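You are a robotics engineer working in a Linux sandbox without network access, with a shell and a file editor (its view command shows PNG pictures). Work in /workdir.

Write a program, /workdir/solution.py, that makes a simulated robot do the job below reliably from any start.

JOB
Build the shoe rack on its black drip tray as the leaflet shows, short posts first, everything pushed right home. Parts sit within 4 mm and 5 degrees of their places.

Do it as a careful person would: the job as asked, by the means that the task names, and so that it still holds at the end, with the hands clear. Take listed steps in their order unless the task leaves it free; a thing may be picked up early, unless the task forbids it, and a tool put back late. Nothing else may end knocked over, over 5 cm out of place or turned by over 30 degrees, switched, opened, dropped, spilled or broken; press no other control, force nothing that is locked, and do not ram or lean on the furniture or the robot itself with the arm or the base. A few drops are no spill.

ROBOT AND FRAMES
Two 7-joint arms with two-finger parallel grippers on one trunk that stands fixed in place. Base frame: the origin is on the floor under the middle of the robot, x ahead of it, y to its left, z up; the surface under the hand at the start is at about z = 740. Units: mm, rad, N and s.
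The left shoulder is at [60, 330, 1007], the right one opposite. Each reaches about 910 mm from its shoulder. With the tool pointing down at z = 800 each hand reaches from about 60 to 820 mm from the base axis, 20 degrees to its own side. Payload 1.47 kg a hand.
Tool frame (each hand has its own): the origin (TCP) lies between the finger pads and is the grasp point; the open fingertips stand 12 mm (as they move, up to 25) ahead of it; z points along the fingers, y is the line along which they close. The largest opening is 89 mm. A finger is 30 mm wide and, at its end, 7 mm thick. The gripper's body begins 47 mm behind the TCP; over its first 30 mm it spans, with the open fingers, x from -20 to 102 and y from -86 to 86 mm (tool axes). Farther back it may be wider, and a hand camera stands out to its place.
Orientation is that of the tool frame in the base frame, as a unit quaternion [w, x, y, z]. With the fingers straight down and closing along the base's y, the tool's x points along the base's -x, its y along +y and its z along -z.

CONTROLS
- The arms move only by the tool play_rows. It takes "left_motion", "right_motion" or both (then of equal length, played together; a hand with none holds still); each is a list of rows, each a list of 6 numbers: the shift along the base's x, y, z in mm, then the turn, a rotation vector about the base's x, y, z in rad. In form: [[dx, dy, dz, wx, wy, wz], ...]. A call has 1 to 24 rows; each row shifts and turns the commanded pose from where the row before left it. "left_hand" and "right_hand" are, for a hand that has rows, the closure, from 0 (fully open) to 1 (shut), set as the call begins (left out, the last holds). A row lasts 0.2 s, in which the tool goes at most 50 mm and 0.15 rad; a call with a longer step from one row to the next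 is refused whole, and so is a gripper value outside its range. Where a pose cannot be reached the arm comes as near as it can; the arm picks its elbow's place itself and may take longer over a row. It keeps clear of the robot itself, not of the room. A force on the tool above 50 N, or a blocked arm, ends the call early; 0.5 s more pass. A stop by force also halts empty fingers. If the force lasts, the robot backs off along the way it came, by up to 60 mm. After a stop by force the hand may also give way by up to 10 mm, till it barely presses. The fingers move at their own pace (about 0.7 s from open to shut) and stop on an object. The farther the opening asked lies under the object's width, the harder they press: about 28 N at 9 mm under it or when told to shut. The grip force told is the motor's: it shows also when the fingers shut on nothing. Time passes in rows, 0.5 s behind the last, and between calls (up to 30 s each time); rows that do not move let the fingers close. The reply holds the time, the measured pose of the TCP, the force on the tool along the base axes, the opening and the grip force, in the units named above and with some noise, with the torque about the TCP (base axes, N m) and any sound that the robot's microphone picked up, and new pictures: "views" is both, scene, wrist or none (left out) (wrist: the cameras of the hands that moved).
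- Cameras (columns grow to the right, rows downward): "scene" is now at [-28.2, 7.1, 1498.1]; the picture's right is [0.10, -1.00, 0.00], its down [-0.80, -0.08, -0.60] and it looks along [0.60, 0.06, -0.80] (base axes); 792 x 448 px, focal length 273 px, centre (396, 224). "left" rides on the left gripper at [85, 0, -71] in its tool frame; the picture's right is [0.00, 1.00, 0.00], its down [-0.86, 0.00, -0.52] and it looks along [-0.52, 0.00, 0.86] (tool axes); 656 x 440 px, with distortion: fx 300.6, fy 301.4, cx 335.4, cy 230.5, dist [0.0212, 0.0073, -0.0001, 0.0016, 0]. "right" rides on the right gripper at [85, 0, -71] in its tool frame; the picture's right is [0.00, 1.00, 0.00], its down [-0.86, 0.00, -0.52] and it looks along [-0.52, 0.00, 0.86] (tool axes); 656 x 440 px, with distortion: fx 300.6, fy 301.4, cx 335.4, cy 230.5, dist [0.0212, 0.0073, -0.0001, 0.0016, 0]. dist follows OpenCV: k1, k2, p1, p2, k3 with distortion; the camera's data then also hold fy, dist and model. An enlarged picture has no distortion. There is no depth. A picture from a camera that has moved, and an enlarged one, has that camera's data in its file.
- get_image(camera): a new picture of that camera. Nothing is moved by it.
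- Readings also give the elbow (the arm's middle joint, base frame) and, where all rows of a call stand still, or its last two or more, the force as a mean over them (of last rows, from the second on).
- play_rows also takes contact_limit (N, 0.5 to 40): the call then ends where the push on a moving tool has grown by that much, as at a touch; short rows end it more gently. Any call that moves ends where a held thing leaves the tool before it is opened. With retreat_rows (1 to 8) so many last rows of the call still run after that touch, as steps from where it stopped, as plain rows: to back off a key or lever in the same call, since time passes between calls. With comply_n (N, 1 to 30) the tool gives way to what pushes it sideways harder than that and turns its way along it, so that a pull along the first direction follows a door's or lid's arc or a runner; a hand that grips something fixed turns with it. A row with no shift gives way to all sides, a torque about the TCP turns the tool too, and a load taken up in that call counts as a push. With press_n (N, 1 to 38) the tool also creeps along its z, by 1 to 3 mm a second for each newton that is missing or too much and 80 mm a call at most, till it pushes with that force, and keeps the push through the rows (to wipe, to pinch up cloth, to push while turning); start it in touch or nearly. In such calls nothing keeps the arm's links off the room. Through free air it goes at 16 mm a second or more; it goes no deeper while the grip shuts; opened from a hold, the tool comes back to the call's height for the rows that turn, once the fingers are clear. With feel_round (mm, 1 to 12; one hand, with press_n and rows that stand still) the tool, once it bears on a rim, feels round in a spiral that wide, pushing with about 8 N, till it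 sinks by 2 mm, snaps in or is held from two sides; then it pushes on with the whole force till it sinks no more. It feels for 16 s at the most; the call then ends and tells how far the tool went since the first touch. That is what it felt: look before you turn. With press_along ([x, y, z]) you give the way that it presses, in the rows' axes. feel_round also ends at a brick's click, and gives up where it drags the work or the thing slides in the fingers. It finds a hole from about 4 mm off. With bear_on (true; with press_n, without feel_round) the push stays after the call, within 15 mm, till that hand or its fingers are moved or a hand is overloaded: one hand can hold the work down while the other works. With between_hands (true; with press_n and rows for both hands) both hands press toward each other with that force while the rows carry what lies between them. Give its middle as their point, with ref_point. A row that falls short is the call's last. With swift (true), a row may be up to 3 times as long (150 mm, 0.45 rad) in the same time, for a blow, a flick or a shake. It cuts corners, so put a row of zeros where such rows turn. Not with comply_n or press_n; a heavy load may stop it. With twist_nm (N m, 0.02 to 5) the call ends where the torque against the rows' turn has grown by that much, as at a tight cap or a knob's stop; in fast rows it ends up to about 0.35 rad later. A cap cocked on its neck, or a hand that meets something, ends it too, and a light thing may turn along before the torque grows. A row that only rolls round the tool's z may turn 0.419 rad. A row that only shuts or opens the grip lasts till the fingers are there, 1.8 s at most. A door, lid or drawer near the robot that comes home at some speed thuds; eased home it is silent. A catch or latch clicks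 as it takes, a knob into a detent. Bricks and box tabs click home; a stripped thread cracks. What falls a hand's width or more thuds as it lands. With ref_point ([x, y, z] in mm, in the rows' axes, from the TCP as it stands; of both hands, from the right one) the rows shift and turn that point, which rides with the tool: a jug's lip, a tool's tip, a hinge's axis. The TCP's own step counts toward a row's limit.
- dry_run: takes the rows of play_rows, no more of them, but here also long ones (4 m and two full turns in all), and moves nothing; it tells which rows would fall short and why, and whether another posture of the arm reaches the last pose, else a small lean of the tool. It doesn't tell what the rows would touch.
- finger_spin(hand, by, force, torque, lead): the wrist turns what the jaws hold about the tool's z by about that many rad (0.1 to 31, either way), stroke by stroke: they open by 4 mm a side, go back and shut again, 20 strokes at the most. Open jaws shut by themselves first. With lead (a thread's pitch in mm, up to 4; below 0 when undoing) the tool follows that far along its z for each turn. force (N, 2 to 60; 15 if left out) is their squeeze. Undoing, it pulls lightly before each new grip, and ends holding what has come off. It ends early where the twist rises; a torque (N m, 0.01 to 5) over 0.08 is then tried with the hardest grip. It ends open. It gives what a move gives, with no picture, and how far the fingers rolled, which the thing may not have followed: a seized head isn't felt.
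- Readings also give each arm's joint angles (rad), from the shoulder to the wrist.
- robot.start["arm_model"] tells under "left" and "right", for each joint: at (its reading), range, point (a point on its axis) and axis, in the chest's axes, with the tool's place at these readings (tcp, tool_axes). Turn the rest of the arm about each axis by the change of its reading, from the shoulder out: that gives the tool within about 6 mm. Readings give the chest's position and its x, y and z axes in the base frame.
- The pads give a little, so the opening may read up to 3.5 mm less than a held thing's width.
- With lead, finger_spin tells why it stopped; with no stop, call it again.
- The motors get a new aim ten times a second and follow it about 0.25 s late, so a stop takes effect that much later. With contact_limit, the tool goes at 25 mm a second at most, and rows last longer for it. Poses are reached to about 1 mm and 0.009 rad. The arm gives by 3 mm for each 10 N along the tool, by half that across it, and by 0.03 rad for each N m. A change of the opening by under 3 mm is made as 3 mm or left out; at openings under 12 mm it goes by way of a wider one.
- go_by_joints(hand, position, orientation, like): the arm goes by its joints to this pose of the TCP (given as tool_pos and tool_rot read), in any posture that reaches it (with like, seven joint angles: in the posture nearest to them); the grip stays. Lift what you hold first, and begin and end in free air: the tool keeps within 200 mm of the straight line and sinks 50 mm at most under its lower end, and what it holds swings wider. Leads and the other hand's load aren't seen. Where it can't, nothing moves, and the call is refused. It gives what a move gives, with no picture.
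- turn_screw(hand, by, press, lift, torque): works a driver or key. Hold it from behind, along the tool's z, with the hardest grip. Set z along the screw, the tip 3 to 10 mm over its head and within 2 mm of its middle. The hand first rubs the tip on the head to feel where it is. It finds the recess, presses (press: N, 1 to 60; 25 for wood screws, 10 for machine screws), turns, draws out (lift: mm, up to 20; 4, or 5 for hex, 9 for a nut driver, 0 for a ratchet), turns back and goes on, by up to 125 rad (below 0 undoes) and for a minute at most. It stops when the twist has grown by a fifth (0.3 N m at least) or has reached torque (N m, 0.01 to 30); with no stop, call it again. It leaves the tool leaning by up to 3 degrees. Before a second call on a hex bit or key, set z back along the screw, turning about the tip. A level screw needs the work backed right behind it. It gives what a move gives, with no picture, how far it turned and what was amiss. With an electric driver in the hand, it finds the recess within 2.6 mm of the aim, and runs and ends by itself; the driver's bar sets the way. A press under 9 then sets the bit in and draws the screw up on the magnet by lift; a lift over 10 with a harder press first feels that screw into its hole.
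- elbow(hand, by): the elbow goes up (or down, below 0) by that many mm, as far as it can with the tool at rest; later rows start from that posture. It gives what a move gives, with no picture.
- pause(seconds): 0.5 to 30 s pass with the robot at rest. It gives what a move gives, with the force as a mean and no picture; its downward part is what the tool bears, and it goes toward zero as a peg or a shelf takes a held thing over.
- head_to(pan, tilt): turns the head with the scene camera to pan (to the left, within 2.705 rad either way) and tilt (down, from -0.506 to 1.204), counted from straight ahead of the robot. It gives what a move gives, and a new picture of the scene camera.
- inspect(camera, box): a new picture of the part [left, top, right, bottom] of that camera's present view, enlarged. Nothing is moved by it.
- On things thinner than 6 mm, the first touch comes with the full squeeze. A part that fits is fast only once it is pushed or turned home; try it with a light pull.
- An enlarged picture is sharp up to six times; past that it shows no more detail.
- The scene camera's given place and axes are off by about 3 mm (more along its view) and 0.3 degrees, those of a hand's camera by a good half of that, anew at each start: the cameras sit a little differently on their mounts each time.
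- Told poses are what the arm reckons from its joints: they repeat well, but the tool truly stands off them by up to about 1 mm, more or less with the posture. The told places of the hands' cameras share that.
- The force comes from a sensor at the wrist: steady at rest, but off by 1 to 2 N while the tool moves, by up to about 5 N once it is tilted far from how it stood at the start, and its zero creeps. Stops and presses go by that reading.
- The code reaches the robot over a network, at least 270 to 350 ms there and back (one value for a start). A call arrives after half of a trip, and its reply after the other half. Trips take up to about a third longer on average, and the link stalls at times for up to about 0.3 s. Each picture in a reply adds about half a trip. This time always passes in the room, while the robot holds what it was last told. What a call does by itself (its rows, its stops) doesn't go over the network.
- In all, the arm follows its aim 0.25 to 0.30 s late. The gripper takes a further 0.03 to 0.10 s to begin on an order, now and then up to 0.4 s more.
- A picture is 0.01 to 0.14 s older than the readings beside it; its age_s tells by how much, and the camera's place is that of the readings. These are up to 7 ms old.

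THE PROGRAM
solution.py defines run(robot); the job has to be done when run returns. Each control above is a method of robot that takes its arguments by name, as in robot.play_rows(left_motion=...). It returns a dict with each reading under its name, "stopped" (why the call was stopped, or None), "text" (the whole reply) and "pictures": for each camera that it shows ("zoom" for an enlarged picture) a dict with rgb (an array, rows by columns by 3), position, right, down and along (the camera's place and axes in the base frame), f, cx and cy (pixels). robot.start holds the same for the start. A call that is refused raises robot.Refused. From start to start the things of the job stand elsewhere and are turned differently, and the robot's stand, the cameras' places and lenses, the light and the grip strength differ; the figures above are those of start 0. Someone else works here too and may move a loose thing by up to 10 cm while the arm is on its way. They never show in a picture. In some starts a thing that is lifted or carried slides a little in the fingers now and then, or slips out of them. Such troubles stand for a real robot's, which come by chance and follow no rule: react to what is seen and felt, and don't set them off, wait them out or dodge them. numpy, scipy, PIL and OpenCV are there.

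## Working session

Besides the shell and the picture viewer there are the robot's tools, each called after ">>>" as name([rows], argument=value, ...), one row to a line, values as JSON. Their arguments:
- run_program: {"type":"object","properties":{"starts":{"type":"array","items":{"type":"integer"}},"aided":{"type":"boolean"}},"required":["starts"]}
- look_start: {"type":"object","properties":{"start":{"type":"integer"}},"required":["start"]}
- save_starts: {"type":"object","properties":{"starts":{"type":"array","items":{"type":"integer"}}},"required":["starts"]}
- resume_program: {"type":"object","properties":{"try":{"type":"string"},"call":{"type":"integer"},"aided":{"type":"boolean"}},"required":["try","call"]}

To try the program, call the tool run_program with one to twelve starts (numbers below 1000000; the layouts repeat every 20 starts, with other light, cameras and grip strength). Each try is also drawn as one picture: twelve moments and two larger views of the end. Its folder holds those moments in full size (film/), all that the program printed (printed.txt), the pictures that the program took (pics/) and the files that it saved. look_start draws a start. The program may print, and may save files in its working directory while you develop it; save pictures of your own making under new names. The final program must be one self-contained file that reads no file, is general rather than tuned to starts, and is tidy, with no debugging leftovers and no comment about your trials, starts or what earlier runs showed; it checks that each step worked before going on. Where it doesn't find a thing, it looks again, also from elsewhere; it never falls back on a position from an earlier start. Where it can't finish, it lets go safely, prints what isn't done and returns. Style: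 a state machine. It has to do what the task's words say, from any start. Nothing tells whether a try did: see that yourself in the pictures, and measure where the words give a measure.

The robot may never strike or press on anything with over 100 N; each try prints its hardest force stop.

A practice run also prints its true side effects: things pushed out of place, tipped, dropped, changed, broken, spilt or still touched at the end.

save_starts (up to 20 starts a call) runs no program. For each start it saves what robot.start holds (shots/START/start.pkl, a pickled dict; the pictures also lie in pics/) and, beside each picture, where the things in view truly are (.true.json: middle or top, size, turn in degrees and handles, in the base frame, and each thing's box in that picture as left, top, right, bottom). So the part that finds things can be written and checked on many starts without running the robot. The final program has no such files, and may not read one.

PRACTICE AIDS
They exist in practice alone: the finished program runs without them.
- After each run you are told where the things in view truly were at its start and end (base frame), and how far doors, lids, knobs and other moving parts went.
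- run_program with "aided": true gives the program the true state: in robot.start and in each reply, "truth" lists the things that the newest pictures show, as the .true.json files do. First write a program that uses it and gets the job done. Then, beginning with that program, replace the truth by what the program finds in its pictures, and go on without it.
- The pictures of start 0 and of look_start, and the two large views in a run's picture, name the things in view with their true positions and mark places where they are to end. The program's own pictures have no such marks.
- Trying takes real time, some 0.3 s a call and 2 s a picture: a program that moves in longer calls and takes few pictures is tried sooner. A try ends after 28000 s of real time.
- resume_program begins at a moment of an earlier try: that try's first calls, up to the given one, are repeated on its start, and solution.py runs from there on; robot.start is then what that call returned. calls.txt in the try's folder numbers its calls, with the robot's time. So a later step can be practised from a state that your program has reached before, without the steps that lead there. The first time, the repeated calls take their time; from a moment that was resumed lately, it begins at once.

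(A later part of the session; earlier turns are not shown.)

```bash
cd /workdir && cat src/e_job.py
```

```text
# ---------------------------------------------------------------------------------- the job

class State(enum.Enum):
    SURVEY = "survey"
    CALIBRATE = "calibrate"
    COUNT_POSTS = "count_posts"
    PLAN = "plan"
    FETCH = "fetch"
    AIM = "aim"
    SEAT = "seat"
    CHECK = "check"
    STRAIGHTEN = "straighten"
    NUDGE = "nudge"
    STAND_UP = "stand_up"
    PUT_BACK = "put_back"
    SET_ASIDE = "set_aside"
    FINISH = "finish"
    DONE = "done"


@dataclass
class Move:
    """One part's way from where it is to a slot or, with no slot, to a handier place."""

    cost: float
    hand: Hand
    hold: Hold
    part: Part
    take: Spin
    goal: Part
    put: Spin
    slot: Slot = None
    entry: Part = None      # where the seats really stand
    pinch: float = 0.0      # how much too close together they stand


class Builder:
    MOST_TROUBLES = 14
    MOST_NUDGES = 3
    JOINT_DEPTH = 20
    TABLE_TOP = (500, 0, 0, 900, 1500, 0, TABLE)
    # Where each hand stops for the survey: x, y toward its own side, and two tilts.
    STATIONS = {"left": ((400, 480, 5, 44), (490, 290, 44, 5), (420, 80, 5, 44)),
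                "right": ((420, 400, 5, 44), (490, 150, 44, 5))}

    def __init__(self, robot):
        self.todo = list(all_slots())
        self.built, self.loose, self.bystanders = [], [], []
        self.doubted = []       # places where a close look did not show what the map did
        self.hands = [Hand(robot, name, self.bystanders) for name in ("left", "right")]
        self.tray = self.holder = self.map = self.move = None
        self.troubles = self.nudges = 0
        self.upright = False
        self.failures = Counter()

    def run(self):
        state = State.SURVEY
        while state is not State.DONE:
            try:
                state = getattr(self, state.value)()
            except Trouble as trouble:
                print(f"{state.value}: {trouble}")
                state = self.recover(state, trouble)

    def recover(self, failed, trouble):
        """The state to go on with after trouble."""
        self.troubles += 1
        move = self.move
        if move is not None:
            self.failures[move.hand, type(move.part), move.hold.flip, move.hold.tilt] += 1
            if failed is State.FETCH and isinstance(trouble, Unseen):
                self.doubted.append(move.part.middle)
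            if move.hand.load is not None and failed is not State.PUT_BACK:
                return State.PUT_BACK
        if any(hand.load is not None for hand in self.hands):
            return State.SET_ASIDE
        return State.DONE if failed is State.FINISH else self.fresh_start()

    def fresh_start(self):
        return State.SURVEY if self.troubles < self.MOST_TROUBLES else State.FINISH

    def kit(self, ahead=0):
        """The things of the job as they stand now, or once so many more slots are filled."""
        placed = [slot.part(self.tray) for slot in self.built + self.todo[:ahead]]
        return [self.tray, self.holder, *self.loose, *placed]

    def solids(self, things=None):
        """All that stands in the way."""
        things = (things or self.kit()) + self.bystanders
        return np.vstack([self.TABLE_TOP, *(thing.solids() for thing in things)])

    def clear_hands(self):
        for hand in sorted(self.hands, key=lambda hand: hand.pose[2]):
            hand.go_home(None if self.tray is None else self.solids())

    def take_up(self, move):
        """Makes this the present move, with the other hand out of the way."""
        if move is None:
            raise Trouble("neither hand reaches the top of the rack")
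        if self.move is None or self.move.hand is not move.hand:
            self.clear_hands()
        self.move = move

    # Finding things.

    def aside(self):
        """A way to shift the views, so that after each trouble things are seen from elsewhere."""
        return np.sin(np.array([2.4, 1.3]) * self.troubles)

    def survey(self):
        """Maps the table with both wrist cameras."""
        self.move = None
        self.clear_hands()
        shift, pictures = 25 * self.aside(), []
        for hand in self.hands:
            for x, y, *tilts in self.STATIONS[hand.name]:
                for tilt in tilts:
                    hand.glide([[x + shift[0], hand.side * y + shift[1], hand.home[2], 0, tilt, 0]])
                    pictures.append(hand.picture())
            hand.glide([hand.home])
        self.map = Survey(pictures)
        self.hands[0].wall = self.map.left_edge + 60
        tray, holder = self.map.tray(), self.map.holder()
        if tray is None or holder is None:
            raise Trouble("the tray or the post holder is not to be seen")
        if self.tray is not None and abs(wrap(tray.yaw - self.tray.yaw)) > 90:
            tray.yaw += 180
        if self.tray is None or tray.distance(self.tray) > 9:
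            self.tray = tray
        self.holder = holder
        self.bystanders[:] = self.map.bystanders(tray)
        wanted, self.loose = Counter(slot.kind for slot in self.todo), []
        rails = [rail for rail in self.map.rails(Rail)
                 if all(np.linalg.norm(rail.middle - place) > 25 for place in self.doubted)]
        rails += [rail for rail in self.map.rails(FallenRail) if all(map(rail.apart_from, rails))]
        for kind, parts in ((Rail, rails), (Tube, self.map.tubes())):
            self.loose += itertools.islice(filter(tray.apart_from, parts), wanted[kind])
        if any(issubclass(slot.kind, Post) for slot in self.todo):
            self.loose += holder.posts(LongPost)
        return State.CALIBRATE

    def calibrate(self):
        for hand in self.hands:
            if hand.mount_error is None:
                self.clear_hands()
                socket = min(self.tray.marks(), key=lambda mark: np.linalg.norm(
                    mark.point[:2] - (520, 150 * hand.side)))
                hand.calibrate(socket, self.solids())
        return State.COUNT_POSTS

    def count_posts(self):
        """Finds the posts in the holder. An empty hole can look like a cap, but less clearly."""
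        wanted = Counter(slot.kind for slot in self.todo if issubclass(slot.kind, Post))
        if not wanted:
            return State.PLAN
        self.clear_hands()
        hand, solids, clarity, found = self.hands[0], self.solids(), {}, []
        for posts in zip(self.holder.posts(LongPost), self.holder.posts(ShortPost)):
            top = posts[0].marks()[0].point
            picture = hand.close_up(top, np.r_[top, 0, 20, 0], solids, self.aside() / 12, 55)
            for post in posts:
                mark = post.marks()[0]
                point = picture.find(mark, 20)
                if point is not None:
                    post.follow([mark.point], [point])
                    clarity[post] = picture.votes(post.marks()[0], 1, 0.2).max()
                    break
        for kind, count in wanted.items():
            posts = [post for post in clarity if type(post) is kind]
            if len(posts) < count:
                raise Trouble(f"a {kind.name} is not to be seen in the holder")
            found += sorted(posts, key=clarity.get)[-count:]
        self.loose = [part for part in self.loose if not isinstance(part, Post)] + found
        return State.PLAN

    def look(self, marks, work, spare=False):
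        """Where close looks show the marks; if one can be spared, None stands for it."""
        solids, seen = self.solids(), []
        for mark in marks:
            try:
                seen.append(self.move.hand.sight(mark, work, solids)[1])
            except Unseen:
                if not spare or any(point is None for point in seen):
                    raise
                seen.append(None)
        return seen

    @staticmethod
    def pin_down(thing, marks, seen, tolerance):
        """Corrects a thing's place by where the marks that go with it are seen."""
        pairs = [(mark.point, point) for mark, point in zip(marks, seen) if point is not None]
        if thing.follow(*zip(*pairs)) > tolerance:
            raise Trouble(f"what is seen does not fit the {thing.name}")

    # Planning.

    def grips(self, site, ahead=0):
        """For each hand and hold that suits a part at this site: its cost and the best spin."""
        others = [thing for thing in self.kit(ahead) if thing is not site]
        highest = max(thing.solids()[:, 6].max() for thing in others)
        ceiling = highest + Hand.MARGIN + site.half_height - site.middle[2]
        solids = self.solids(others)
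        solids = solids[beside(site.middle, solids) < 550]
        balls = gripper_balls(site.opening)
        best = {}
        for hold in site.holds:
            poses = np.array([site.stance(hold, spin) for spin in site.spins])
            taste = ((hold.tilt - 25) / 35) ** 2 + abs(hold.offset) / 60 + np.abs(poses[:, 5]) / 50
            for hand in self.hands:
                costs = taste + np.maximum(hand.strain(poses),
                                           hand.strain(poses + max(ceiling, 40) * RISE))
                costs += max(-hand.side * site.middle[1], 0) / 150
                costs += 2 * self.failures[hand, type(site), hold.flip, hold.tilt]
                for index in np.argsort(costs):
                    least = best.get((hand, hold), (np.inf,))[0]
                    if costs[index] >= least:
                        break
                    body = hand.body(poses[[index]], balls)
                    gap = min(clearance(body, solids), -hand.overhang(body)[0])
                    elbow_room = clearance(hand.forearm(poses[[index]], 300), solids)
                    cost = costs[index] + max(9 - gap, 0) / 3 + max(80 - elbow_room, 0) / 20
                    if gap > 1.5 and cost < least:
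                        best[hand, hold] = cost, site.spins[index]
        return best

    @staticmethod
    def best_move(part, takes, goal, puts):
        moves = (Move(takes[key][0] + puts[key][0], *key, part, takes[key][1], goal, puts[key][1])
                 for key in takes if key in puts)
        return min(moves, key=lambda move: move.cost, default=None)

    def plan(self):
        """Chooses the part for the next slot, leaving suitable ones for the later slots."""
        if not self.todo:
            return State.STRAIGHTEN
        self.move = None
        kind, goal = self.todo[0].kind, self.todo[0].part(self.tray)
        for part in self.loose:
            if kind is Rail and type(part) is FallenRail:
                grips = self.grips(part)
                self.move = self.best_move(part, grips, part, grips)
                if self.move is not None:
                    return State.FETCH
        parts = [part for part in self.loose if type(part) is kind]
        aheads = [ahead for ahead, slot in enumerate(self.todo) if slot.kind is kind][:len(parts)]
        costs = np.array([self.effort(parts, ahead) for ahead in aheads])

        def total(index):
            later = np.delete(costs[1:], index, axis=1)
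            return 1.5 * costs[0, index] + later[linear_sum_assignment(later)].sum()

        for index in sorted(range(len(parts)), key=total):
            part, takes, puts = parts[index], self.grips(parts[index]), self.grips(goal)
            self.move = self.best_move(part, takes, goal, puts)
            if self.move is not None:
                self.move.slot = self.todo[0]
            self.move = self.move or self.detour(part, takes, goal, puts)
            if self.move is not None:
                return State.FETCH
        raise Trouble(f"no {kind.name} is to be seen that a hand can bring to its place")

    def effort(self, parts, ahead):
        """What it would cost to bring each part to a slot that lies so far ahead."""
        goal, costs = self.todo[ahead].part(self.tray), []
        puts = self.grips(goal, ahead)
        for part in parts:
            takes = self.grips(part, ahead)
            move = self.best_move(part, takes, goal, puts)
            costs.append(move.cost if move else 20 + min(takes.values(), default=[40])[0])
        return costs

    def detour(self, part, takes, goal, puts):
        """A move to a free spot on the table from which the part can go on to the goal."""
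        kind, solids, options = type(part), self.solids()[1:], []
        spots = [kind((x, y, TABLE + kind.half_height), yaw) for x in range(300, 800, 40)
                 for y in range(-500, 700, 40) for yaw in range(0, 360, 30)]
        spots.sort(key=lambda spot: np.linalg.norm(spot.middle[:2] - (450, 200)))
        for spot in spots if takes and puts else ():
            outline = spot.at(np.array(kind.balls)[:, :3])
            if self.map.room(outline) < 40 or beside(outline, solids).min() < 40:
                continue
            grips = self.grips(spot)
            move = self.best_move(part, takes, spot, grips)
            onward = self.best_move(spot, grips, goal, puts)
            if move and onward:
                options.append((move.cost + onward.cost, move))
            if len(options) > 25:
                break
        return min(options, key=lambda option: option[0], default=(0, None))[1]

    # Handling.

    def grasp(self):
        """Closes the fingers on the part, and notes just where they have it."""
        hand, part, hold = self.move.hand, self.move.part, self.move.hold._replace(sag=0)
        pose = part.stance(hold, self.move.take)
        hand.open_to(part.opening)
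        hand.line_up(pose, self.solids())
        if hand.lower(pose[2], 6) and hand.pose[2] > pose[2] + 3:
            raise Trouble(f"the fingers met something above the {part.name}")
        hand.open_to(0)
        if abs(hand.opening - part.width) > 3:
            hand.open_to(part.opening)
            raise Trouble(f"the fingers did not close on the {part.name}")
        miss = yawed((hand.pose - pose)[:3], -pose[3])[0]
        self.move.hold = hold._replace(offset=hold.offset + miss)

    def fetch(self):
        move, part = self.move, self.move.part
        self.clear_hands()
        if part.marks():
            seen = self.look(part.marks(), part.stance(move.hold, move.take))
            self.pin_down(part, part.marks(), seen, 2.5)
        self.grasp()
        move.hand.load = part.load(move.hand.pose)
        self.loose.remove(part)
        move.hand.rise(self.solids())
        if isinstance(part, Post):
            self.note_slide()
        return State.STAND_UP if isinstance(part, FallenRail) else State.AIM

    def note_slide(self):
        """Looks how far at the least the lifted post has slid in the fingers, and allows for it."""
        move, hand, post = self.move, self.move.hand, self.move.part
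        cap = post.marks()[0].point + (hand.pose - post.stance(move.hold, move.take))[:3]
        picture = hand.picture()
        slide = max(range(0, 46, 2), key=lambda slide: picture.votes(
            Mark(cap - slide * UP, hand.pose[3], HELD_CAP), 1.6, 0.4).max())
        move.hold = move.hold._replace(sag=max(slide - 6, 0))
        hand.load = post.load(post.stance(move.hold, move.take))

    def aim(self):
        """Measures the seats with the part in hand."""
        move, slot = self.move, self.move.slot
        move.entry = move.goal
        if slot is not None:
            marks = slot.marks(self.tray)
            spare = len(marks) > 2 or (len(marks) == 2 and self.tray.measured)
            seen = self.look(marks, move.goal.stance(move.hold, move.put), spare)
            if not (slot.sways and self.tray.measured):
                self.pin_down(self.tray, marks, seen, 7 if slot.sways else 4)
                self.tray.measured = True
            move.goal = slot.part(self.tray)
            move.entry, move.pinch = slot.entry(self.tray, seen)
        return State.SEAT

    def set_down(self, place, spin, searches=None):
        """Lowers the held part, and works it in if it sticks; returns whether it is in."""
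        hand, pose = self.move.hand, place.stance(self.move.hold, spin)
        hand.line_up(pose, self.solids())
        hand.land(pose[2])
        # A part that has slid down in the fingers lands early, be it in its seat or on the rim.
        early = hand.pose[2] - pose[2]
        slide = max(early if early < self.JOINT_DEPTH - 6 else early - self.JOINT_DEPTH, 0)
        for search in searches or place.searches:
            if hand.pose[2] < pose[2] + slide + place.proud:
                return True
            hand.press(8, **search)
        return hand.pose[2] < pose[2] + slide + place.proud

    def lay_in(self, tube, spin):
        """Dips one end of the tube into the rail that leans in more, and pushes that rail out
        till the other end can come down too; returns whether it is in."""
        hand, pose = self.move.hand, tube.stance(self.move.hold, spin)
        side = 1 if yawed(self.move.goal.middle - tube.middle, -tube.yaw)[0] > 0 else -1
        shift = max(self.move.pinch / 2 + 2.5, 1)
        dipped = tube.swung(pose, -side * (shift + 1), 15.5, side * 3.6)
        hand.line_up(dipped, self.solids())
        hand.lower(dipped[2])
        for push in side * (shift + np.array([0, 3, 6])):
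            pushed = tube.swung(pose, push, 15.5, side * 3.6)
            hand.glide([at_height(hand.pose, pushed[2]), pushed])
            hand.ease(tube.swung(pose, push, -1, 0))
            if hand.pose[2] < pose[2] + tube.proud:
                return True
        return False

    def let_go(self):
        self.move.hand.load = None
        self.move.hand.open_to(self.move.part.opening)

    def seat(self):
        """Puts the part in, draws it and whatever carries it square, and pushes it home."""
        move, hand = self.move, self.move.hand
        insert = self.lay_in if move.slot and move.slot.kind is Tube else self.set_down
        if not insert(move.entry, move.put):
            raise Trouble(f"the {move.part.name} does not go into its seat")
        pose = move.goal.stance(move.hold, move.put)
        askew = np.abs(wrap(hand.pose - pose) * [1, 1, 0, 2, 0, 0]).max() > 1.3
        if askew and not isinstance(move.part, Post):
            hand.step_over(pose)
        hand.press(move.part.push)
        self.let_go()
        if move.slot is None:
            self.loose.append(move.goal)
            return State.PLAN
        self.built.append(self.todo.pop(0))
        return State.CHECK

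    def check(self):
        """Looks whether the part is there and right home. One that stands proud is taken again."""
        move, part, solids = self.move, self.move.goal, self.solids()
        move.hand.rise(solids)
        work, offsets = part.stance(move.hold, move.put), []
        for mark in part.marks():
            with contextlib.suppress(Unseen):
                offsets.append(move.hand.locate(mark, work, solids, part.slants) - mark.point)
        if offsets and np.max(offsets, 0)[2] < 3.5:
            print(f"{move.slot.label}: in place")
            return State.PLAN
        self.todo.insert(0, self.built.pop())
        if not offsets:
            raise Trouble(f"the {move.slot.label} is not to be seen in its place")
        print(f"{move.slot.label}: not right home")
        move.part, move.take = type(part)(part.middle + np.mean(offsets, 0), part.yaw), move.put
        self.loose.append(move.part)
        self.troubles += 1
        return State.FETCH if self.troubles < self.MOST_TROUBLES else State.FINISH

    def straighten(self):
        """Looks whether the top rails stand over their places, and draws back one that leans."""
        rails = [slot.part(self.tray) for slot in self.built if slot.kind is Rail and slot.sways]
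        for rail in rails:
            moves = [self.find_sleeve(Sleeve(rail.at((x, 0, 0)), rail.yaw)) for x in (-98, 98)]
            if np.linalg.norm(sum(move.part.middle - move.goal.middle for move in moves) / 2) > 3.2:
                self.nudges += 1
                if self.nudges > self.MOST_NUDGES:
                    return State.FINISH
                self.take_up(max(moves, key=lambda move: move.part.distance(move.goal)))
                return State.NUDGE
        self.upright = True
        return State.FINISH

    def find_sleeve(self, goal):
        """The move that would bring a sleeve from where it is seen to its place."""
        grips = self.grips(goal)
        self.take_up(self.best_move(copy.deepcopy(goal), grips, goal, grips))
        seen = self.look(goal.marks(), goal.stance(self.move.hold, self.move.put))
        self.pin_down(self.move.part, goal.marks(), seen, 1)
        return self.move

    def nudge(self):
        move = self.move
        self.grasp()
        move.hand.glide([move.goal.stance(move.hold, move.put)])
        self.let_go()
        move.hand.rise(self.solids())
        return State.STRAIGHTEN

    def stand_up(self):
        """The other hand takes the fallen rail by one end, turns it upright and gives it back."""
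        hand, solids = self.move.hand, self.solids()
        helper = self.hands[hand is self.hands[0]]
        rail = FallenRail((400, 100 * hand.side, 1200), -55 * hand.side)
        meeting = rail.stance(self.move.hold, Spin(0, 0))
        standby = meeting - (*yawed((160, 0, 0), rail.yaw), 0, 0, 0)
        self.doubted.clear()
        hand.travel(standby, solids)
        helper.travel(np.r_[rail.at((106, 0, 0)), rail.yaw + 180, 90, 0], solids)
        try:
            if hand.ease(meeting):
                raise Trouble("the rail met the other hand")
            helper.take_over(hand, rail, 44)
            hand.glide([meeting + 60 * RISE, np.r_[rail.at((-38, 0, 70)), rail.yaw, 30, 0]])
            walls = {}
            for roll in (90, -90):
                helper.roll_to(roll)
                walls[roll] = hand.zoom(rail.middle, 50).cradle_walls(rail)
            helper.roll_to(max(walls, key=walls.get))
            hand.glide([meeting + 60 * RISE])
            hand.lower(meeting[2], 6)
            hand.take_over(helper, rail, rail.width)
        finally:
            hand.glide([at_height(standby, hand.pose[2])])
            helper.roll_to(0)
            helper.go_home(solids)
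        return State.PUT_BACK

    def put_back(self):
        self.set_down(self.move.part, self.move.take, DRAGGING * 2)
        self.let_go()
        self.loose.append(self.move.part)
        return self.fresh_start()

    def set_aside(self):
        """Lowers a part that cannot be put back onto whatever is under it."""
        hand = next(hand for hand in self.hands if hand.load is not None)
        try:
            hand.lower(TABLE, 3)
        finally:
            hand.load = None
            hand.open_to(hand.opening + 12)
        return self.fresh_start()

    def finish(self):
        undone = [slot.label for slot in self.todo] + ["top tier upright"] * (not self.upright)
        print("Not done: " + ", ".join(undone) if undone else "The rack is built.")
        self.clear_hands()
        return State.DONE


def run(robot):
    Builder(robot).run()
```

>>> run_program(starts=[2001,2004,2006,2008,2009,2011,2012,2015,2016,2019,2003,2010], aided=false)

```text
start 2001: the program ran to its end; ended at 1416 s after 727 calls; force stops 0; side effects: none; picture: runs/041_start2001/film.png
truly, at the start (base frame, mm): rack drip tray middle [535.0, 3.0, 754.0], turned -96.0 degrees; short post middle [317.0, 125.0, 775.0], turned -86.0 degrees; short post middle [320.0, 80.0, 775.0], turned -86.0 degrees; short post middle [323.0, 36.0, 775.0], turned -86.0 degrees; short post middle [326.0, -8.0, 775.0], turned -86.0 degrees; side rail middle [489.0, 248.0, 762.0], turned -85.0 degrees; side rail middle [482.0, 309.0, 762.0], turned -90.0 degrees; shelf tube middle [458.0, -265.0, 760.0], turned 1.0 degrees; shelf tube middle [459.0, -308.0, 760.0], turned 1.0 degrees; shelf tube middle [459.0, -351.0, 760.0], turned 1.0 degrees; long post middle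 [305.0, 302.0, 815.0], turned -86.0 degrees; long post middle [308.0, 258.0, 815.0], turned -86.0 degrees; long post middle [311.0, 214.0, 815.0], turned -86.0 degrees; long post middle [314.0, 169.0, 815.0], turned -86.0 degrees; side rail middle [457.0, 392.0, 762.0], turned -92.0 degrees; side rail middle [519.0, 459.0, 762.0], turned 87.0 degrees
truly, at the end (base frame, mm): rack drip tray middle [535.0, 3.0, 754.0], turned -96.0 degrees; short post middle [454.0, 172.0, 779.0], turned 148.0 degrees; short post middle [421.0, -146.0, 779.0], turned -124.0 degrees; short post middle [615.0, -167.0, 779.0], turned -123.0 degrees; side rail middle [518.0, -152.0, 816.0], turned 84.0 degrees; side rail middle [551.0, 155.0, 970.0], turned -96.0 degrees; shelf tube middle [535.0, 1.0, 974.0], turned 84.0 degrees; shelf tube middle [475.0, 8.0, 974.0], turned 84.0 degrees; shelf tube middle [595.0, -5.0, 974.0], turned 84.0 degrees; long post middle [649.0, 150.0, 893.0], turned -17.0 degrees; long post middle [454.0, 171.0, 893.0], turned -17.0 degrees; long post middle [420.0, -148.0, 893.0], turned -123.0 degrees; long post middle [615.0, -167.0, 893.0], turned -138.0 degrees; side rail middle [552.0, 156.0, 816.0], turned -96.0 degrees; side rail middle [518.0, -153.0, 970.0], turned 85.0 degrees; shelf tube middle [476.0, 8.0, 820.0], turned 84.0 degrees
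far right short post: in place
far left short post: in place
near right short post: in place
near left short post: in place
lower right rail: in place
lower left rail: in place
lower far tube: in place
lower middle tube: in place
lower near tube: in place
far right long post: in place
far left long post: in place
near right long post: in place
near left long post: in place
fetch: nothing is to be seen where expected at [420. 459. 784.]
upper right rail: in place
upper left rail: in place
upper far tube: in place
upper middle tube: in place
upper near tube: in place
The rack is built.

start 2004: the program ran to its end; ended at 1266 s after 671 calls; force stops 0; side effects: none; picture: runs/041_start2004/film.png
truly, at the start (base frame, mm): rack drip tray middle [617.0, 64.0, 754.0], turned -88.0 degrees; short post middle [441.0, 172.0, 775.0], turned -88.0 degrees; short post middle [442.0, 128.0, 775.0], turned -88.0 degrees; short post middle [443.0, 83.0, 775.0], turned -88.0 degrees; short post middle [445.0, 39.0, 775.0], turned -88.0 degrees; side rail middle [608.0, 303.0, 762.0], turned -88.0 degrees; side rail middle [652.0, 369.0, 762.0], turned -88.0 degrees; shelf tube middle [554.0, -215.0, 760.0], turned 7.0 degrees; shelf tube middle [559.0, -257.0, 760.0], turned 7.0 degrees; shelf tube middle [564.0, -300.0, 760.0], turned 7.0 degrees; long post middle [436.0, 350.0, 815.0], turned -88.0 degrees; long post middle [437.0, 306.0, 815.0], turned -88.0 degrees; long post middle [439.0, 261.0, 815.0], turned -88.0 degrees; long post middle [440.0, 217.0, 815.0], turned -88.0 degrees; side rail middle [551.0, 462.0, 762.0], turned -101.0 degrees; side rail middle [682.0, 586.0, 762.0], turned -74.0 degrees
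truly, at the end (base frame, mm): rack drip tray middle [617.0, 63.0, 754.0], turned -88.0 degrees; short post middle [523.0, -100.0, 779.0], turned -104.0 degrees; side rail middle [621.0, -92.0, 816.0], turned 92.0 degrees; side rail middle [612.0, 217.0, 970.0], turned -89.0 degrees; shelf tube middle [556.0, 61.0, 974.0], turned 91.0 degrees; shelf tube middle [616.0, 62.0, 974.0], turned 91.0 degrees; shelf tube middle [676.0, 64.0, 974.0], turned 91.0 degrees; long post middle [710.0, 225.0, 893.0], turned -57.0 degrees; long post middle [523.0, -100.0, 893.0], turned -88.0 degrees; long post middle [514.0, 220.0, 893.0], turned -86.0 degrees; side rail middle [620.0, -92.0, 970.0], turned 92.0 degrees; side rail middle [613.0, 218.0, 816.0], turned -88.0 degrees; shelf tube middle [557.0, 61.0, 820.0], turned 91.0 degrees; shelf tube middle [617.0, 63.0, 820.0], turned 91.0 degrees; shelf tube middle [676.0, 65.0, 820.0], turned 91.0 degrees; tube holder middle [566.0, -323.0, 749.0], turned -83.0 degrees
far right short post: in place
far left short post: in place
near right short post: in place
near left short post: in place
lower right rail: in place
lower left rail: in place
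lower far tube: in place
lower middle tube: in place
lower near tube: in place
far right long post: in place
far left long post: in place
near right long post: in place
near left long post: in place
upper right rail: in place
upper left rail: in place
upper far tube: in place
upper middle tube: in place
upper near tube: in place
The rack is built.

start 2006: the program ran to its end; ended at 1391 s after 723 calls; force stops 0; side effects: none; picture: runs/041_start2006/film.png
truly, at the start (base frame, mm): rack drip tray middle [592.0, 162.0, 754.0], turned -90.0 degrees; short post middle [394.0, 292.0, 775.0], turned -84.0 degrees; short post middle [398.0, 248.0, 775.0], turned -84.0 degrees; short post middle [403.0, 204.0, 775.0], turned -84.0 degrees; short post middle [408.0, 159.0, 775.0], turned -84.0 degrees; side rail middle [627.0, 393.0, 762.0], turned -84.0 degrees; side rail middle [599.0, 462.0, 762.0], turned -88.0 degrees; shelf tube middle [498.0, -97.0, 760.0], turned 11.0 degrees; shelf tube middle [506.0, -139.0, 760.0], turned 11.0 degrees; shelf tube middle [514.0, -181.0, 760.0], turned 11.0 degrees; long post middle [376.0, 469.0, 815.0], turned -84.0 degrees; long post middle [380.0, 425.0, 815.0], turned -84.0 degrees; long post middle [385.0, 381.0, 815.0], turned -84.0 degrees; long post middle [389.0, 337.0, 815.0], turned -84.0 degrees; side rail middle [529.0, 548.0, 762.0], turned -83.0 degrees; side rail middle [476.0, 657.0, 762.0], turned -79.0 degrees
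truly, at the end (base frame, mm): rack drip tray middle [593.0, 162.0, 754.0], turned -90.0 degrees; short post middle [495.0, 322.0, 779.0], turned 173.0 degrees; side rail middle [593.0, 318.0, 816.0], turned -90.0 degrees; side rail middle [593.0, 318.0, 970.0], turned -90.0 degrees; shelf tube middle [653.0, 164.0, 820.0], turned -90.0 degrees; shelf tube middle [593.0, 163.0, 820.0], turned 90.0 degrees; shelf tube middle [533.0, 164.0, 974.0], turned 90.0 degrees; long post middle [496.0, 2.0, 893.0], turned -69.0 degrees; long post middle [495.0, 323.0, 893.0], turned -40.0 degrees; long post middle [691.0, 323.0, 893.0], turned -23.0 degrees; side rail middle [594.0, 8.0, 970.0], turned 91.0 degrees; side rail middle [594.0, 7.0, 816.0], turned 90.0 degrees; shelf tube middle [593.0, 163.0, 974.0], turned 90.0 degrees; shelf tube middle [653.0, 163.0, 974.0], turned 90.0 degrees; shelf tube middle [533.0, 163.0, 820.0], turned 90.0 degrees; post holder middle [392.0, 314.0, 752.0], turned -84.0 degrees
far right short post: in place
far left short post: in place
near right short post: in place
near left short post: in place
fetch: the fingers met something above the side rail
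lower right rail: in place
lower left rail: in place
lower far tube: in place
lower middle tube: in place
lower near tube: in place
far right long post: in place
far left long post: in place
near right long post: in place
near left long post: in place
upper right rail: in place
upper left rail: in place
upper far tube: in place
upper middle tube: in place
upper near tube: in place
The rack is built.

start 2008: the program ran to its end; ended at 1282 s after 675 calls; force stops 0; side effects: none; picture: runs/041_start2008/film.png
truly, at the start (base frame, mm): rack drip tray middle [635.0, 88.0, 754.0], turned -91.0 degrees; short post middle [381.0, 155.0, 775.0], turned -89.0 degrees; short post middle [382.0, 110.0, 775.0], turned -89.0 degrees; short post middle [383.0, 66.0, 775.0], turned -89.0 degrees; short post middle [383.0, 21.0, 775.0], turned -89.0 degrees; side rail middle [604.0, 322.0, 762.0], turned -96.0 degrees; side rail middle [588.0, 416.0, 762.0], turned -92.0 degrees; shelf tube middle [622.0, -171.0, 760.0], turned 9.0 degrees; shelf tube middle [629.0, -214.0, 760.0], turned 9.0 degrees; shelf tube middle [636.0, -256.0, 760.0], turned 9.0 degrees; long post middle [379.0, 333.0, 815.0], turned -89.0 degrees; long post middle [380.0, 288.0, 815.0], turned -89.0 degrees; long post middle [380.0, 244.0, 815.0], turned -89.0 degrees; long post middle [381.0, 199.0, 815.0], turned -89.0 degrees; side rail middle [601.0, 475.0, 762.0], turned -90.0 degrees; side rail middle [546.0, 590.0, 762.0], turned -127.0 degrees
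truly, at the end (base frame, mm): rack drip tray middle [636.0, 88.0, 754.0], turned -91.0 degrees; short post middle [540.0, 249.0, 779.0], turned 151.0 degrees; short post middle [537.0, -71.0, 779.0], turned -106.0 degrees; side rail middle [635.0, -67.0, 816.0], turned 90.0 degrees; side rail middle [638.0, 242.0, 970.0], turned -91.0 degrees; shelf tube middle [697.0, 87.0, 820.0], turned 89.0 degrees; shelf tube middle [577.0, 88.0, 820.0], turned 89.0 degrees; shelf tube middle [576.0, 89.0, 974.0], turned 89.0 degrees; long post middle [736.0, 246.0, 893.0], turned -30.0 degrees; long post middle [537.0, -72.0, 893.0], turned -74.0 degrees; long post middle [540.0, 248.0, 893.0], turned -29.0 degrees; side rail middle [638.0, 243.0, 816.0], turned -90.0 degrees; side rail middle [635.0, -67.0, 970.0], turned 90.0 degrees; shelf tube middle [637.0, 87.0, 974.0], turned 89.0 degrees; shelf tube middle [696.0, 87.0, 974.0], turned 89.0 degrees; shelf tube middle [637.0, 88.0, 820.0], turned 89.0 degrees
far right short post: in place
far left short post: in place
near right short post: in place
near left short post: in place
lower right rail: in place
lower left rail: in place
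lower far tube: in place
lower middle tube: in place
lower near tube: in place
far right long post: in place
far left long post: in place
near right long post: in place
near left long post: in place
upper right rail: in place
upper left rail: in place
upper far tube: in place
upper middle tube: in place
upper near tube: in place
The rack is built.

start 2009: the program ran to its end; ended at 1254 s after 652 calls; force stops 0; side effects: none; picture: runs/041_start2009/film.png
truly, at the start (base frame, mm): rack drip tray middle [645.0, 98.0, 754.0], turned -94.0 degrees; short post middle [422.0, 121.0, 775.0], turned -90.0 degrees; short post middle [422.0, 76.0, 775.0], turned -90.0 degrees; short post middle [422.0, 32.0, 775.0], turned -90.0 degrees; short post middle [422.0, -13.0, 775.0], turned -90.0 degrees; side rail middle [686.0, 338.0, 762.0], turned 81.0 degrees; side rail middle [671.0, 459.0, 762.0], turned 79.0 degrees; shelf tube middle [608.0, -149.0, 760.0], turned 2.0 degrees; shelf tube middle [609.0, -192.0, 760.0], turned 2.0 degrees; shelf tube middle [611.0, -235.0, 760.0], turned 2.0 degrees; long post middle [422.0, 299.0, 815.0], turned -90.0 degrees; long post middle [422.0, 254.0, 815.0], turned -90.0 degrees; long post middle [422.0, 210.0, 815.0], turned -90.0 degrees; long post middle [422.0, 165.0, 815.0], turned -90.0 degrees; side rail middle [654.0, 645.0, 762.0], turned -96.0 degrees; side rail middle [672.0, 565.0, 762.0], turned -88.0 degrees
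truly, at the end (base frame, mm): rack drip tray middle [645.0, 98.0, 754.0], turned -94.0 degrees; short post middle [558.0, 264.0, 779.0], turned 164.0 degrees; short post middle [537.0, -55.0, 779.0], turned -108.0 degrees; side rail middle [635.0, -57.0, 816.0], turned 86.0 degrees; side rail middle [635.0, -58.0, 970.0], turned 86.0 degrees; shelf tube middle [585.0, 101.0, 974.0], turned 86.0 degrees; shelf tube middle [645.0, 96.0, 974.0], turned 86.0 degrees; shelf tube middle [705.0, 92.0, 974.0], turned 86.0 degrees; long post middle [537.0, -56.0, 893.0], turned -79.0 degrees; long post middle [558.0, 263.0, 893.0], turned -64.0 degrees; long post middle [754.0, 249.0, 893.0], turned -18.0 degrees; side rail middle [656.0, 251.0, 970.0], turned -94.0 degrees; side rail middle [656.0, 252.0, 816.0], turned -94.0 degrees; shelf tube middle [586.0, 101.0, 820.0], turned 86.0 degrees; shelf tube middle [645.0, 97.0, 820.0], turned 86.0 degrees; shelf tube middle [705.0, 93.0, 820.0], turned 86.0 degrees
far right short post: in place
far left short post: in place
near right short post: in place
near left short post: in place
lower right rail: in place
lower left rail: in place
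lower far tube: in place
lower middle tube: in place
lower near tube: in place
far right long post: in place
far left long post: in place
near right long post: in place
near left long post: in place
upper right rail: in place
upper left rail: in place
upper far tube: in place
upper middle tube: in place
upper near tube: in place
The rack is built.

start 2011: the program ran to its end; ended at 1311 s after 661 calls; force stops 0; side effects: none; picture: runs/041_start2011/film.png
truly, at the start (base frame, mm): rack drip tray middle [590.0, 40.0, 754.0], turned -88.0 degrees; short post middle [400.0, 95.0, 775.0], turned -85.0 degrees; short post middle [404.0, 50.0, 775.0], turned -85.0 degrees; short post middle [408.0, 6.0, 775.0], turned -85.0 degrees; short post middle [412.0, -38.0, 775.0], turned -85.0 degrees; side rail middle [600.0, 276.0, 762.0], turned -81.0 degrees; side rail middle [591.0, 346.0, 762.0], turned -90.0 degrees; shelf tube middle [580.0, -201.0, 760.0], turned -5.0 degrees; shelf tube middle [577.0, -243.0, 760.0], turned -5.0 degrees; shelf tube middle [573.0, -286.0, 760.0], turned -5.0 degrees; long post middle [384.0, 272.0, 815.0], turned -85.0 degrees; long post middle [388.0, 228.0, 815.0], turned -85.0 degrees; long post middle [392.0, 183.0, 815.0], turned -85.0 degrees; long post middle [396.0, 139.0, 815.0], turned -85.0 degrees; side rail middle [601.0, 449.0, 762.0], turned -82.0 degrees; side rail middle [676.0, 565.0, 762.0], turned -102.0 degrees
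truly, at the end (base frame, mm): rack drip tray middle [591.0, 39.0, 754.0], turned -88.0 degrees; short post middle [487.0, 195.0, 779.0], turned 129.0 degrees; short post middle [499.0, -125.0, 779.0], turned -111.0 degrees; side rail middle [597.0, -117.0, 816.0], turned 92.0 degrees; side rail middle [597.0, -118.0, 970.0], turned 92.0 degrees; shelf tube middle [531.0, 34.0, 974.0], turned 92.0 degrees; shelf tube middle [591.0, 36.0, 974.0], turned 92.0 degrees; shelf tube middle [651.0, 39.0, 974.0], turned 92.0 degrees; long post middle [487.0, 193.0, 893.0], turned -37.0 degrees; long post middle [499.0, -126.0, 893.0], turned -67.0 degrees; long post middle [683.0, 201.0, 893.0], turned -37.0 degrees; long post middle [695.0, -118.0, 893.0], turned -128.0 degrees; side rail middle [585.0, 193.0, 816.0], turned -88.0 degrees; side rail middle [585.0, 191.0, 970.0], turned -88.0 degrees; shelf tube middle [531.0, 35.0, 820.0], turned 92.0 degrees; shelf tube middle [591.0, 37.0, 820.0], turned 92.0 degrees
far right short post: in place
far left short post: in place
near right short post: in place
near left short post: in place
lower right rail: in place
lower left rail: in place
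lower far tube: in place
lower middle tube: in place
lower near tube: in place
far right long post: in place
far left long post: in place
near right long post: in place
near left long post: in place
upper right rail: in place
upper left rail: in place
upper far tube: in place
upper middle tube: in place
upper near tube: in place
The rack is built.

start 2012: the program ran to its end; ended at 1659 s after 854 calls; force stops 0; side effects: none; picture: runs/041_start2012/film.png
truly, at the start (base frame, mm): rack drip tray middle [670.0, 11.0, 754.0], turned -87.0 degrees; short post middle [468.0, 104.0, 775.0], turned -88.0 degrees; short post middle [470.0, 60.0, 775.0], turned -88.0 degrees; short post middle [472.0, 15.0, 775.0], turned -88.0 degrees; short post middle [473.0, -29.0, 775.0], turned -88.0 degrees; side rail middle [655.0, 246.0, 762.0], turned -86.0 degrees; side rail middle [631.0, 314.0, 762.0], turned -88.0 degrees; shelf tube middle [676.0, -277.0, 760.0], turned 18.0 degrees; shelf tube middle [689.0, -318.0, 760.0], turned 18.0 degrees; shelf tube middle [702.0, -359.0, 760.0], turned 18.0 degrees; long post middle [461.0, 282.0, 815.0], turned -88.0 degrees; long post middle [462.0, 238.0, 815.0], turned -88.0 degrees; long post middle [464.0, 193.0, 815.0], turned -88.0 degrees; long post middle [466.0, 149.0, 815.0], turned -88.0 degrees; side rail middle [631.0, 385.0, 762.0], turned -87.0 degrees; side rail middle [556.0, 513.0, 762.0], turned -129.0 degrees
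truly, at the end (base frame, mm): rack drip tray middle [670.0, 10.0, 754.0], turned -87.0 degrees; short post middle [564.0, 165.0, 779.0], turned 155.0 degrees; short post middle [579.0, -154.0, 779.0], turned -115.0 degrees; side rail middle [662.0, 165.0, 816.0], turned -87.0 degrees; side rail middle [677.0, -145.0, 970.0], turned 93.0 degrees; shelf tube middle [730.0, 13.0, 820.0], turned 93.0 degrees; shelf tube middle [669.0, 10.0, 820.0], turned 93.0 degrees; shelf tube middle [669.0, 10.0, 974.0], turned 93.0 degrees; long post middle [760.0, 174.0, 893.0], turned -64.0 degrees; long post middle [564.0, 165.0, 893.0], turned -83.0 degrees; long post middle [579.0, -155.0, 893.0], turned -114.0 degrees; long post middle [775.0, -145.0, 893.0], turned -131.0 degrees; side rail middle [677.0, -145.0, 816.0], turned 93.0 degrees; side rail middle [663.0, 164.0, 970.0], turned -87.0 degrees; shelf tube middle [609.0, 7.0, 974.0], turned 93.0 degrees; shelf tube middle [729.0, 12.0, 974.0], turned 93.0 degrees
far right short post: in place
far left short post: in place
near right short post: in place
near left short post: in place
lower right rail: in place
lower left rail: in place
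lower far tube: in place
lower middle tube: in place
lower near tube: in place
far right long post: in place
fetch: the part slipped out of the fingers
seat: the long post does not go into its seat
far left long post: in place
near right long post: in place
near left long post: in place
upper right rail: in place
upper left rail: in place
upper far tube: in place
upper middle tube: in place
upper near tube: in place
The rack is built.

start 2015: the program ran to its end; ended at 1267 s after 669 calls; force stops 0; side effects: none; picture: runs/041_start2015/film.png
truly, at the start (base frame, mm): rack drip tray middle [582.0, 102.0, 754.0], turned -89.0 degrees; short post middle [394.0, 178.0, 775.0], turned -91.0 degrees; short post middle [393.0, 134.0, 775.0], turned -91.0 degrees; short post middle [392.0, 89.0, 775.0], turned -91.0 degrees; short post middle [392.0, 45.0, 775.0], turned -91.0 degrees; side rail middle [587.0, 343.0, 762.0], turned -91.0 degrees; side rail middle [595.0, 415.0, 762.0], turned -89.0 degrees; shelf tube middle [582.0, -155.0, 760.0], turned -3.0 degrees; shelf tube middle [580.0, -198.0, 760.0], turned -3.0 degrees; shelf tube middle [577.0, -241.0, 760.0], turned -3.0 degrees; long post middle [397.0, 356.0, 815.0], turned -91.0 degrees; long post middle [396.0, 312.0, 815.0], turned -91.0 degrees; long post middle [395.0, 267.0, 815.0], turned -91.0 degrees; long post middle [395.0, 223.0, 815.0], turned -91.0 degrees; side rail middle [526.0, 474.0, 762.0], turned -89.0 degrees; side rail middle [522.0, 615.0, 762.0], turned 51.0 degrees
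truly, at the end (base frame, mm): rack drip tray middle [581.0, 102.0, 754.0], turned -89.0 degrees; short post middle [480.0, 260.0, 779.0], turned 133.0 degrees; short post middle [486.0, -60.0, 779.0], turned -152.0 degrees; short post middle [676.0, 263.0, 779.0], turned -105.0 degrees; side rail middle [579.0, 256.0, 816.0], turned -89.0 degrees; side rail middle [578.0, 256.0, 970.0], turned -89.0 degrees; shelf tube middle [521.0, 100.0, 820.0], turned 91.0 degrees; shelf tube middle [641.0, 102.0, 974.0], turned 91.0 degrees; shelf tube middle [521.0, 101.0, 974.0], turned 91.0 degrees; long post middle [676.0, 262.0, 893.0], turned -45.0 degrees; long post middle [486.0, -61.0, 893.0], turned -90.0 degrees; long post middle [480.0, 259.0, 893.0], turned -44.0 degrees; side rail middle [584.0, -54.0, 970.0], turned 91.0 degrees; side rail middle [584.0, -54.0, 816.0], turned 91.0 degrees; shelf tube middle [581.0, 101.0, 974.0], turned 91.0 degrees; shelf tube middle [581.0, 101.0, 820.0], turned 91.0 degrees
far right short post: in place
far left short post: in place
near right short post: in place
near left short post: in place
lower right rail: in place
lower left rail: in place
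lower far tube: in place
lower middle tube: in place
lower near tube: in place
far right long post: in place
far left long post: in place
near right long post: in place
near left long post: in place
upper right rail: in place
upper left rail: in place
upper far tube: in place
upper middle tube: in place
upper near tube: in place
The rack is built.

start 2016: the program ran to its end; ended at 1302 s after 662 calls; force stops 0; side effects: none; picture: runs/041_start2016/film.png
truly, at the start (base frame, mm): rack drip tray middle [586.0, 95.0, 754.0], turned -88.0 degrees; short post middle [336.0, 69.0, 775.0], turned -84.0 degrees; short post middle [340.0, 25.0, 775.0], turned -84.0 degrees; short post middle [345.0, -20.0, 775.0], turned -84.0 degrees; short post middle [350.0, -64.0, 775.0], turned -84.0 degrees; side rail middle [572.0, 339.0, 762.0], turned -101.0 degrees; side rail middle [516.0, 425.0, 762.0], turned -89.0 degrees; shelf tube middle [465.0, -156.0, 760.0], turned 8.0 degrees; shelf tube middle [471.0, -199.0, 760.0], turned 8.0 degrees; shelf tube middle [477.0, -241.0, 760.0], turned 8.0 degrees; long post middle [317.0, 246.0, 815.0], turned -84.0 degrees; long post middle [322.0, 202.0, 815.0], turned -84.0 degrees; long post middle [326.0, 157.0, 815.0], turned -84.0 degrees; long post middle [331.0, 113.0, 815.0], turned -84.0 degrees; side rail middle [543.0, 497.0, 762.0], turned -79.0 degrees; side rail middle [477.0, 644.0, 762.0], turned -113.0 degrees
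truly, at the end (base frame, mm): rack drip tray middle [586.0, 95.0, 754.0], turned -88.0 degrees; short post middle [483.0, 251.0, 779.0], turned 174.0 degrees; short post middle [679.0, 258.0, 779.0], turned -84.0 degrees; short post middle [494.0, -68.0, 779.0], turned -95.0 degrees; side rail middle [592.0, -60.0, 816.0], turned 92.0 degrees; side rail middle [581.0, 250.0, 816.0], turned -88.0 degrees; shelf tube middle [646.0, 96.0, 820.0], turned 92.0 degrees; shelf tube middle [587.0, 95.0, 820.0], turned 92.0 degrees; shelf tube middle [527.0, 93.0, 820.0], turned 92.0 degrees; long post middle [690.0, -61.0, 893.0], turned -21.0 degrees; long post middle [494.0, -69.0, 893.0], turned -38.0 degrees; long post middle [483.0, 251.0, 893.0], turned -7.0 degrees; long post middle [679.0, 258.0, 893.0], turned -7.0 degrees; side rail middle [581.0, 249.0, 970.0], turned -88.0 degrees; side rail middle [592.0, -60.0, 970.0], turned 92.0 degrees; shelf tube middle [646.0, 97.0, 974.0], turned 92.0 degrees
far right short post: in place
far left short post: in place
near right short post: in place
near left short post: in place
lower right rail: in place
lower left rail: in place
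lower far tube: in place
lower middle tube: in place
lower near tube: in place
far right long post: in place
far left long post: in place
near right long post: in place
near left long post: in place
upper right rail: in place
upper left rail: in place
upper far tube: in place
upper middle tube: in place
upper near tube: in place
The rack is built.

start 2019: the program ran to its end; ended at 1329 s after 692 calls; force stops 0; side effects: none; picture: runs/041_start2019/film.png
truly, at the start (base frame, mm): rack drip tray middle [554.0, 10.0, 754.0], turned -77.0 degrees; short post middle [337.0, 58.0, 775.0], turned -90.0 degrees; short post middle [338.0, 13.0, 775.0], turned -90.0 degrees; short post middle [338.0, -31.0, 775.0], turned -90.0 degrees; short post middle [338.0, -76.0, 775.0], turned -90.0 degrees; side rail middle [594.0, 397.0, 762.0], turned -96.0 degrees; side rail middle [618.0, 488.0, 762.0], turned 103.0 degrees; shelf tube middle [421.0, -264.0, 760.0], turned 14.0 degrees; shelf tube middle [432.0, -306.0, 760.0], turned 14.0 degrees; shelf tube middle [442.0, -348.0, 760.0], turned 14.0 degrees; long post middle [337.0, 236.0, 815.0], turned -90.0 degrees; long post middle [337.0, 191.0, 815.0], turned -90.0 degrees; long post middle [337.0, 147.0, 815.0], turned -90.0 degrees; long post middle [337.0, 102.0, 815.0], turned -90.0 degrees; side rail middle [568.0, 257.0, 762.0], turned 88.0 degrees; side rail middle [352.0, 469.0, 762.0], turned -179.0 degrees
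truly, at the end (base frame, mm): rack drip tray middle [555.0, 10.0, 754.0], turned -77.0 degrees; short post middle [424.0, 144.0, 779.0], turned 146.0 degrees; short post middle [615.0, 188.0, 779.0], turned 177.0 degrees; short post middle [495.0, -168.0, 779.0], turned -106.0 degrees; side rail middle [520.0, 161.0, 816.0], turned -77.0 degrees; side rail middle [589.0, -141.0, 816.0], turned 103.0 degrees; shelf tube middle [613.0, 24.0, 974.0], turned 103.0 degrees; shelf tube middle [495.0, -1.0, 974.0], turned 103.0 degrees; shelf tube middle [554.0, 12.0, 974.0], turned 103.0 degrees; long post middle [423.0, 145.0, 893.0], turned -33.0 degrees; long post middle [495.0, -168.0, 893.0], turned -137.0 degrees; long post middle [685.0, -124.0, 893.0], turned -138.0 degrees; side rail middle [589.0, -140.0, 970.0], turned 103.0 degrees; side rail middle [520.0, 162.0, 970.0], turned -78.0 degrees; shelf tube middle [496.0, -3.0, 820.0], turned 103.0 degrees; shelf tube middle [554.0, 10.0, 820.0], turned 103.0 degrees
far right short post: in place
far left short post: in place
near right short post: in place
near left short post: in place
lower right rail: in place
lower left rail: in place
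lower far tube: in place
lower middle tube: in place
lower near tube: in place
far right long post: in place
far left long post: in place
near right long post: in place
near left long post: in place
upper right rail: in place
upper left rail: in place
upper far tube: in place
upper middle tube: in place
upper near tube: in place
The rack is built.

start 2003: the program ran to its end; ended at 1277 s after 680 calls; force stops 0; side effects: none; picture: runs/041_start2003/film.png
truly, at the start (base frame, mm): rack drip tray middle [531.0, 7.0, 754.0], turned -87.0 degrees; short post middle [335.0, 149.0, 775.0], turned -95.0 degrees; short post middle [331.0, 105.0, 775.0], turned -95.0 degrees; short post middle [327.0, 60.0, 775.0], turned -95.0 degrees; short post middle [324.0, 16.0, 775.0], turned -95.0 degrees; side rail middle [515.0, 231.0, 762.0], turned -91.0 degrees; side rail middle [552.0, 316.0, 762.0], turned -90.0 degrees; shelf tube middle [462.0, -275.0, 760.0], turned 5.0 degrees; shelf tube middle [466.0, -318.0, 760.0], turned 5.0 degrees; shelf tube middle [470.0, -361.0, 760.0], turned 5.0 degrees; long post middle [349.0, 326.0, 815.0], turned -95.0 degrees; long post middle [345.0, 282.0, 815.0], turned -95.0 degrees; long post middle [342.0, 238.0, 815.0], turned -95.0 degrees; long post middle [338.0, 193.0, 815.0], turned -95.0 degrees; side rail middle [551.0, 417.0, 762.0], turned -91.0 degrees; side rail middle [397.0, 478.0, 762.0], turned 87.0 degrees
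truly, at the end (base frame, mm): rack drip tray middle [531.0, 8.0, 754.0], turned -87.0 degrees; short post middle [425.0, 163.0, 779.0], turned 144.0 degrees; short post middle [441.0, -157.0, 779.0], turned -134.0 degrees; side rail middle [539.0, -147.0, 816.0], turned 93.0 degrees; side rail middle [523.0, 163.0, 970.0], turned -87.0 degrees; shelf tube middle [471.0, 5.0, 820.0], turned 93.0 degrees; shelf tube middle [591.0, 11.0, 974.0], turned 93.0 degrees; shelf tube middle [471.0, 5.0, 974.0], turned 93.0 degrees; long post middle [425.0, 163.0, 893.0], turned -47.0 degrees; long post middle [621.0, 172.0, 893.0], turned -32.0 degrees; long post middle [441.0, -158.0, 893.0], turned -62.0 degrees; long post middle [637.0, -147.0, 893.0], turned -137.0 degrees; side rail middle [523.0, 163.0, 816.0], turned -87.0 degrees; side rail middle [539.0, -147.0, 970.0], turned 93.0 degrees; shelf tube middle [530.0, 9.0, 974.0], turned 93.0 degrees; shelf tube middle [530.0, 8.0, 820.0], turned 93.0 degrees
far right short post: in place
far left short post: in place
near right short post: in place
near left short post: in place
lower right rail: in place
lower left rail: in place
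lower far tube: in place
lower middle tube: in place
lower near tube: in place
far right long post: in place
far left long post: in place
near right long post: in place
near left long post: in place
upper right rail: in place
upper left rail: in place
upper far tube: in place
upper middle tube: in place
upper near tube: in place
The rack is built.

start 2010: the program ran to its end; ended at 1384 s after 718 calls; force stops 0; side effects: none; picture: runs/041_start2010/film.png
truly, at the start (base frame, mm): rack drip tray middle [675.0, 4.0, 754.0], turned -89.0 degrees; short post middle [443.0, 54.0, 775.0], turned -85.0 degrees; short post middle [447.0, 10.0, 775.0], turned -85.0 degrees; short post middle [451.0, -34.0, 775.0], turned -85.0 degrees; short post middle [455.0, -79.0, 775.0], turned -85.0 degrees; side rail middle [610.0, 227.0, 762.0], turned -92.0 degrees; side rail middle [637.0, 293.0, 762.0], turned -89.0 degrees; shelf tube middle [504.0, -268.0, 760.0], turned 14.0 degrees; shelf tube middle [515.0, -309.0, 760.0], turned 14.0 degrees; shelf tube middle [526.0, -351.0, 760.0], turned 14.0 degrees; long post middle [428.0, 232.0, 815.0], turned -85.0 degrees; long post middle [432.0, 187.0, 815.0], turned -85.0 degrees; long post middle [436.0, 143.0, 815.0], turned -85.0 degrees; long post middle [440.0, 99.0, 815.0], turned -85.0 degrees; side rail middle [735.0, 382.0, 762.0], turned -95.0 degrees; side rail middle [519.0, 481.0, 762.0], turned -88.0 degrees
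truly, at the end (base frame, mm): rack drip tray middle [675.0, 3.0, 754.0], turned -89.0 degrees; short post middle [574.0, 161.0, 779.0], turned -172.0 degrees; short post middle [581.0, -159.0, 779.0], turned -114.0 degrees; side rail middle [673.0, 158.0, 816.0], turned -89.0 degrees; side rail middle [673.0, 157.0, 970.0], turned -89.0 degrees; shelf tube middle [616.0, 0.0, 974.0], turned 91.0 degrees; shelf tube middle [676.0, 2.0, 974.0], turned 91.0 degrees; shelf tube middle [736.0, 3.0, 974.0], turned 91.0 degrees; long post middle [575.0, 160.0, 893.0], turned -83.0 degrees; long post middle [581.0, -159.0, 893.0], turned -129.0 degrees; long post middle [777.0, -155.0, 893.0], turned -130.0 degrees; side rail middle [679.0, -152.0, 970.0], turned 91.0 degrees; side rail middle [679.0, -152.0, 816.0], turned 91.0 degrees; shelf tube middle [616.0, 1.0, 820.0], turned 91.0 degrees; shelf tube middle [676.0, 2.0, 820.0], turned 91.0 degrees; shelf tube middle [736.0, 5.0, 820.0], turned 91.0 degrees
far right short post: in place
far left short post: in place
near right short post: in place
near left short post: in place
lower right rail: in place
lower left rail: in place
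lower far tube: in place
lower middle tube: in place
lower near tube: in place
far right long post: in place
far left long post: in place
near right long post: in place
near left long post: in place
upper right rail: in place
upper left rail: in place
upper far tube: in place
upper middle tube: in place
upper near tube: in place
The rack is built.
```

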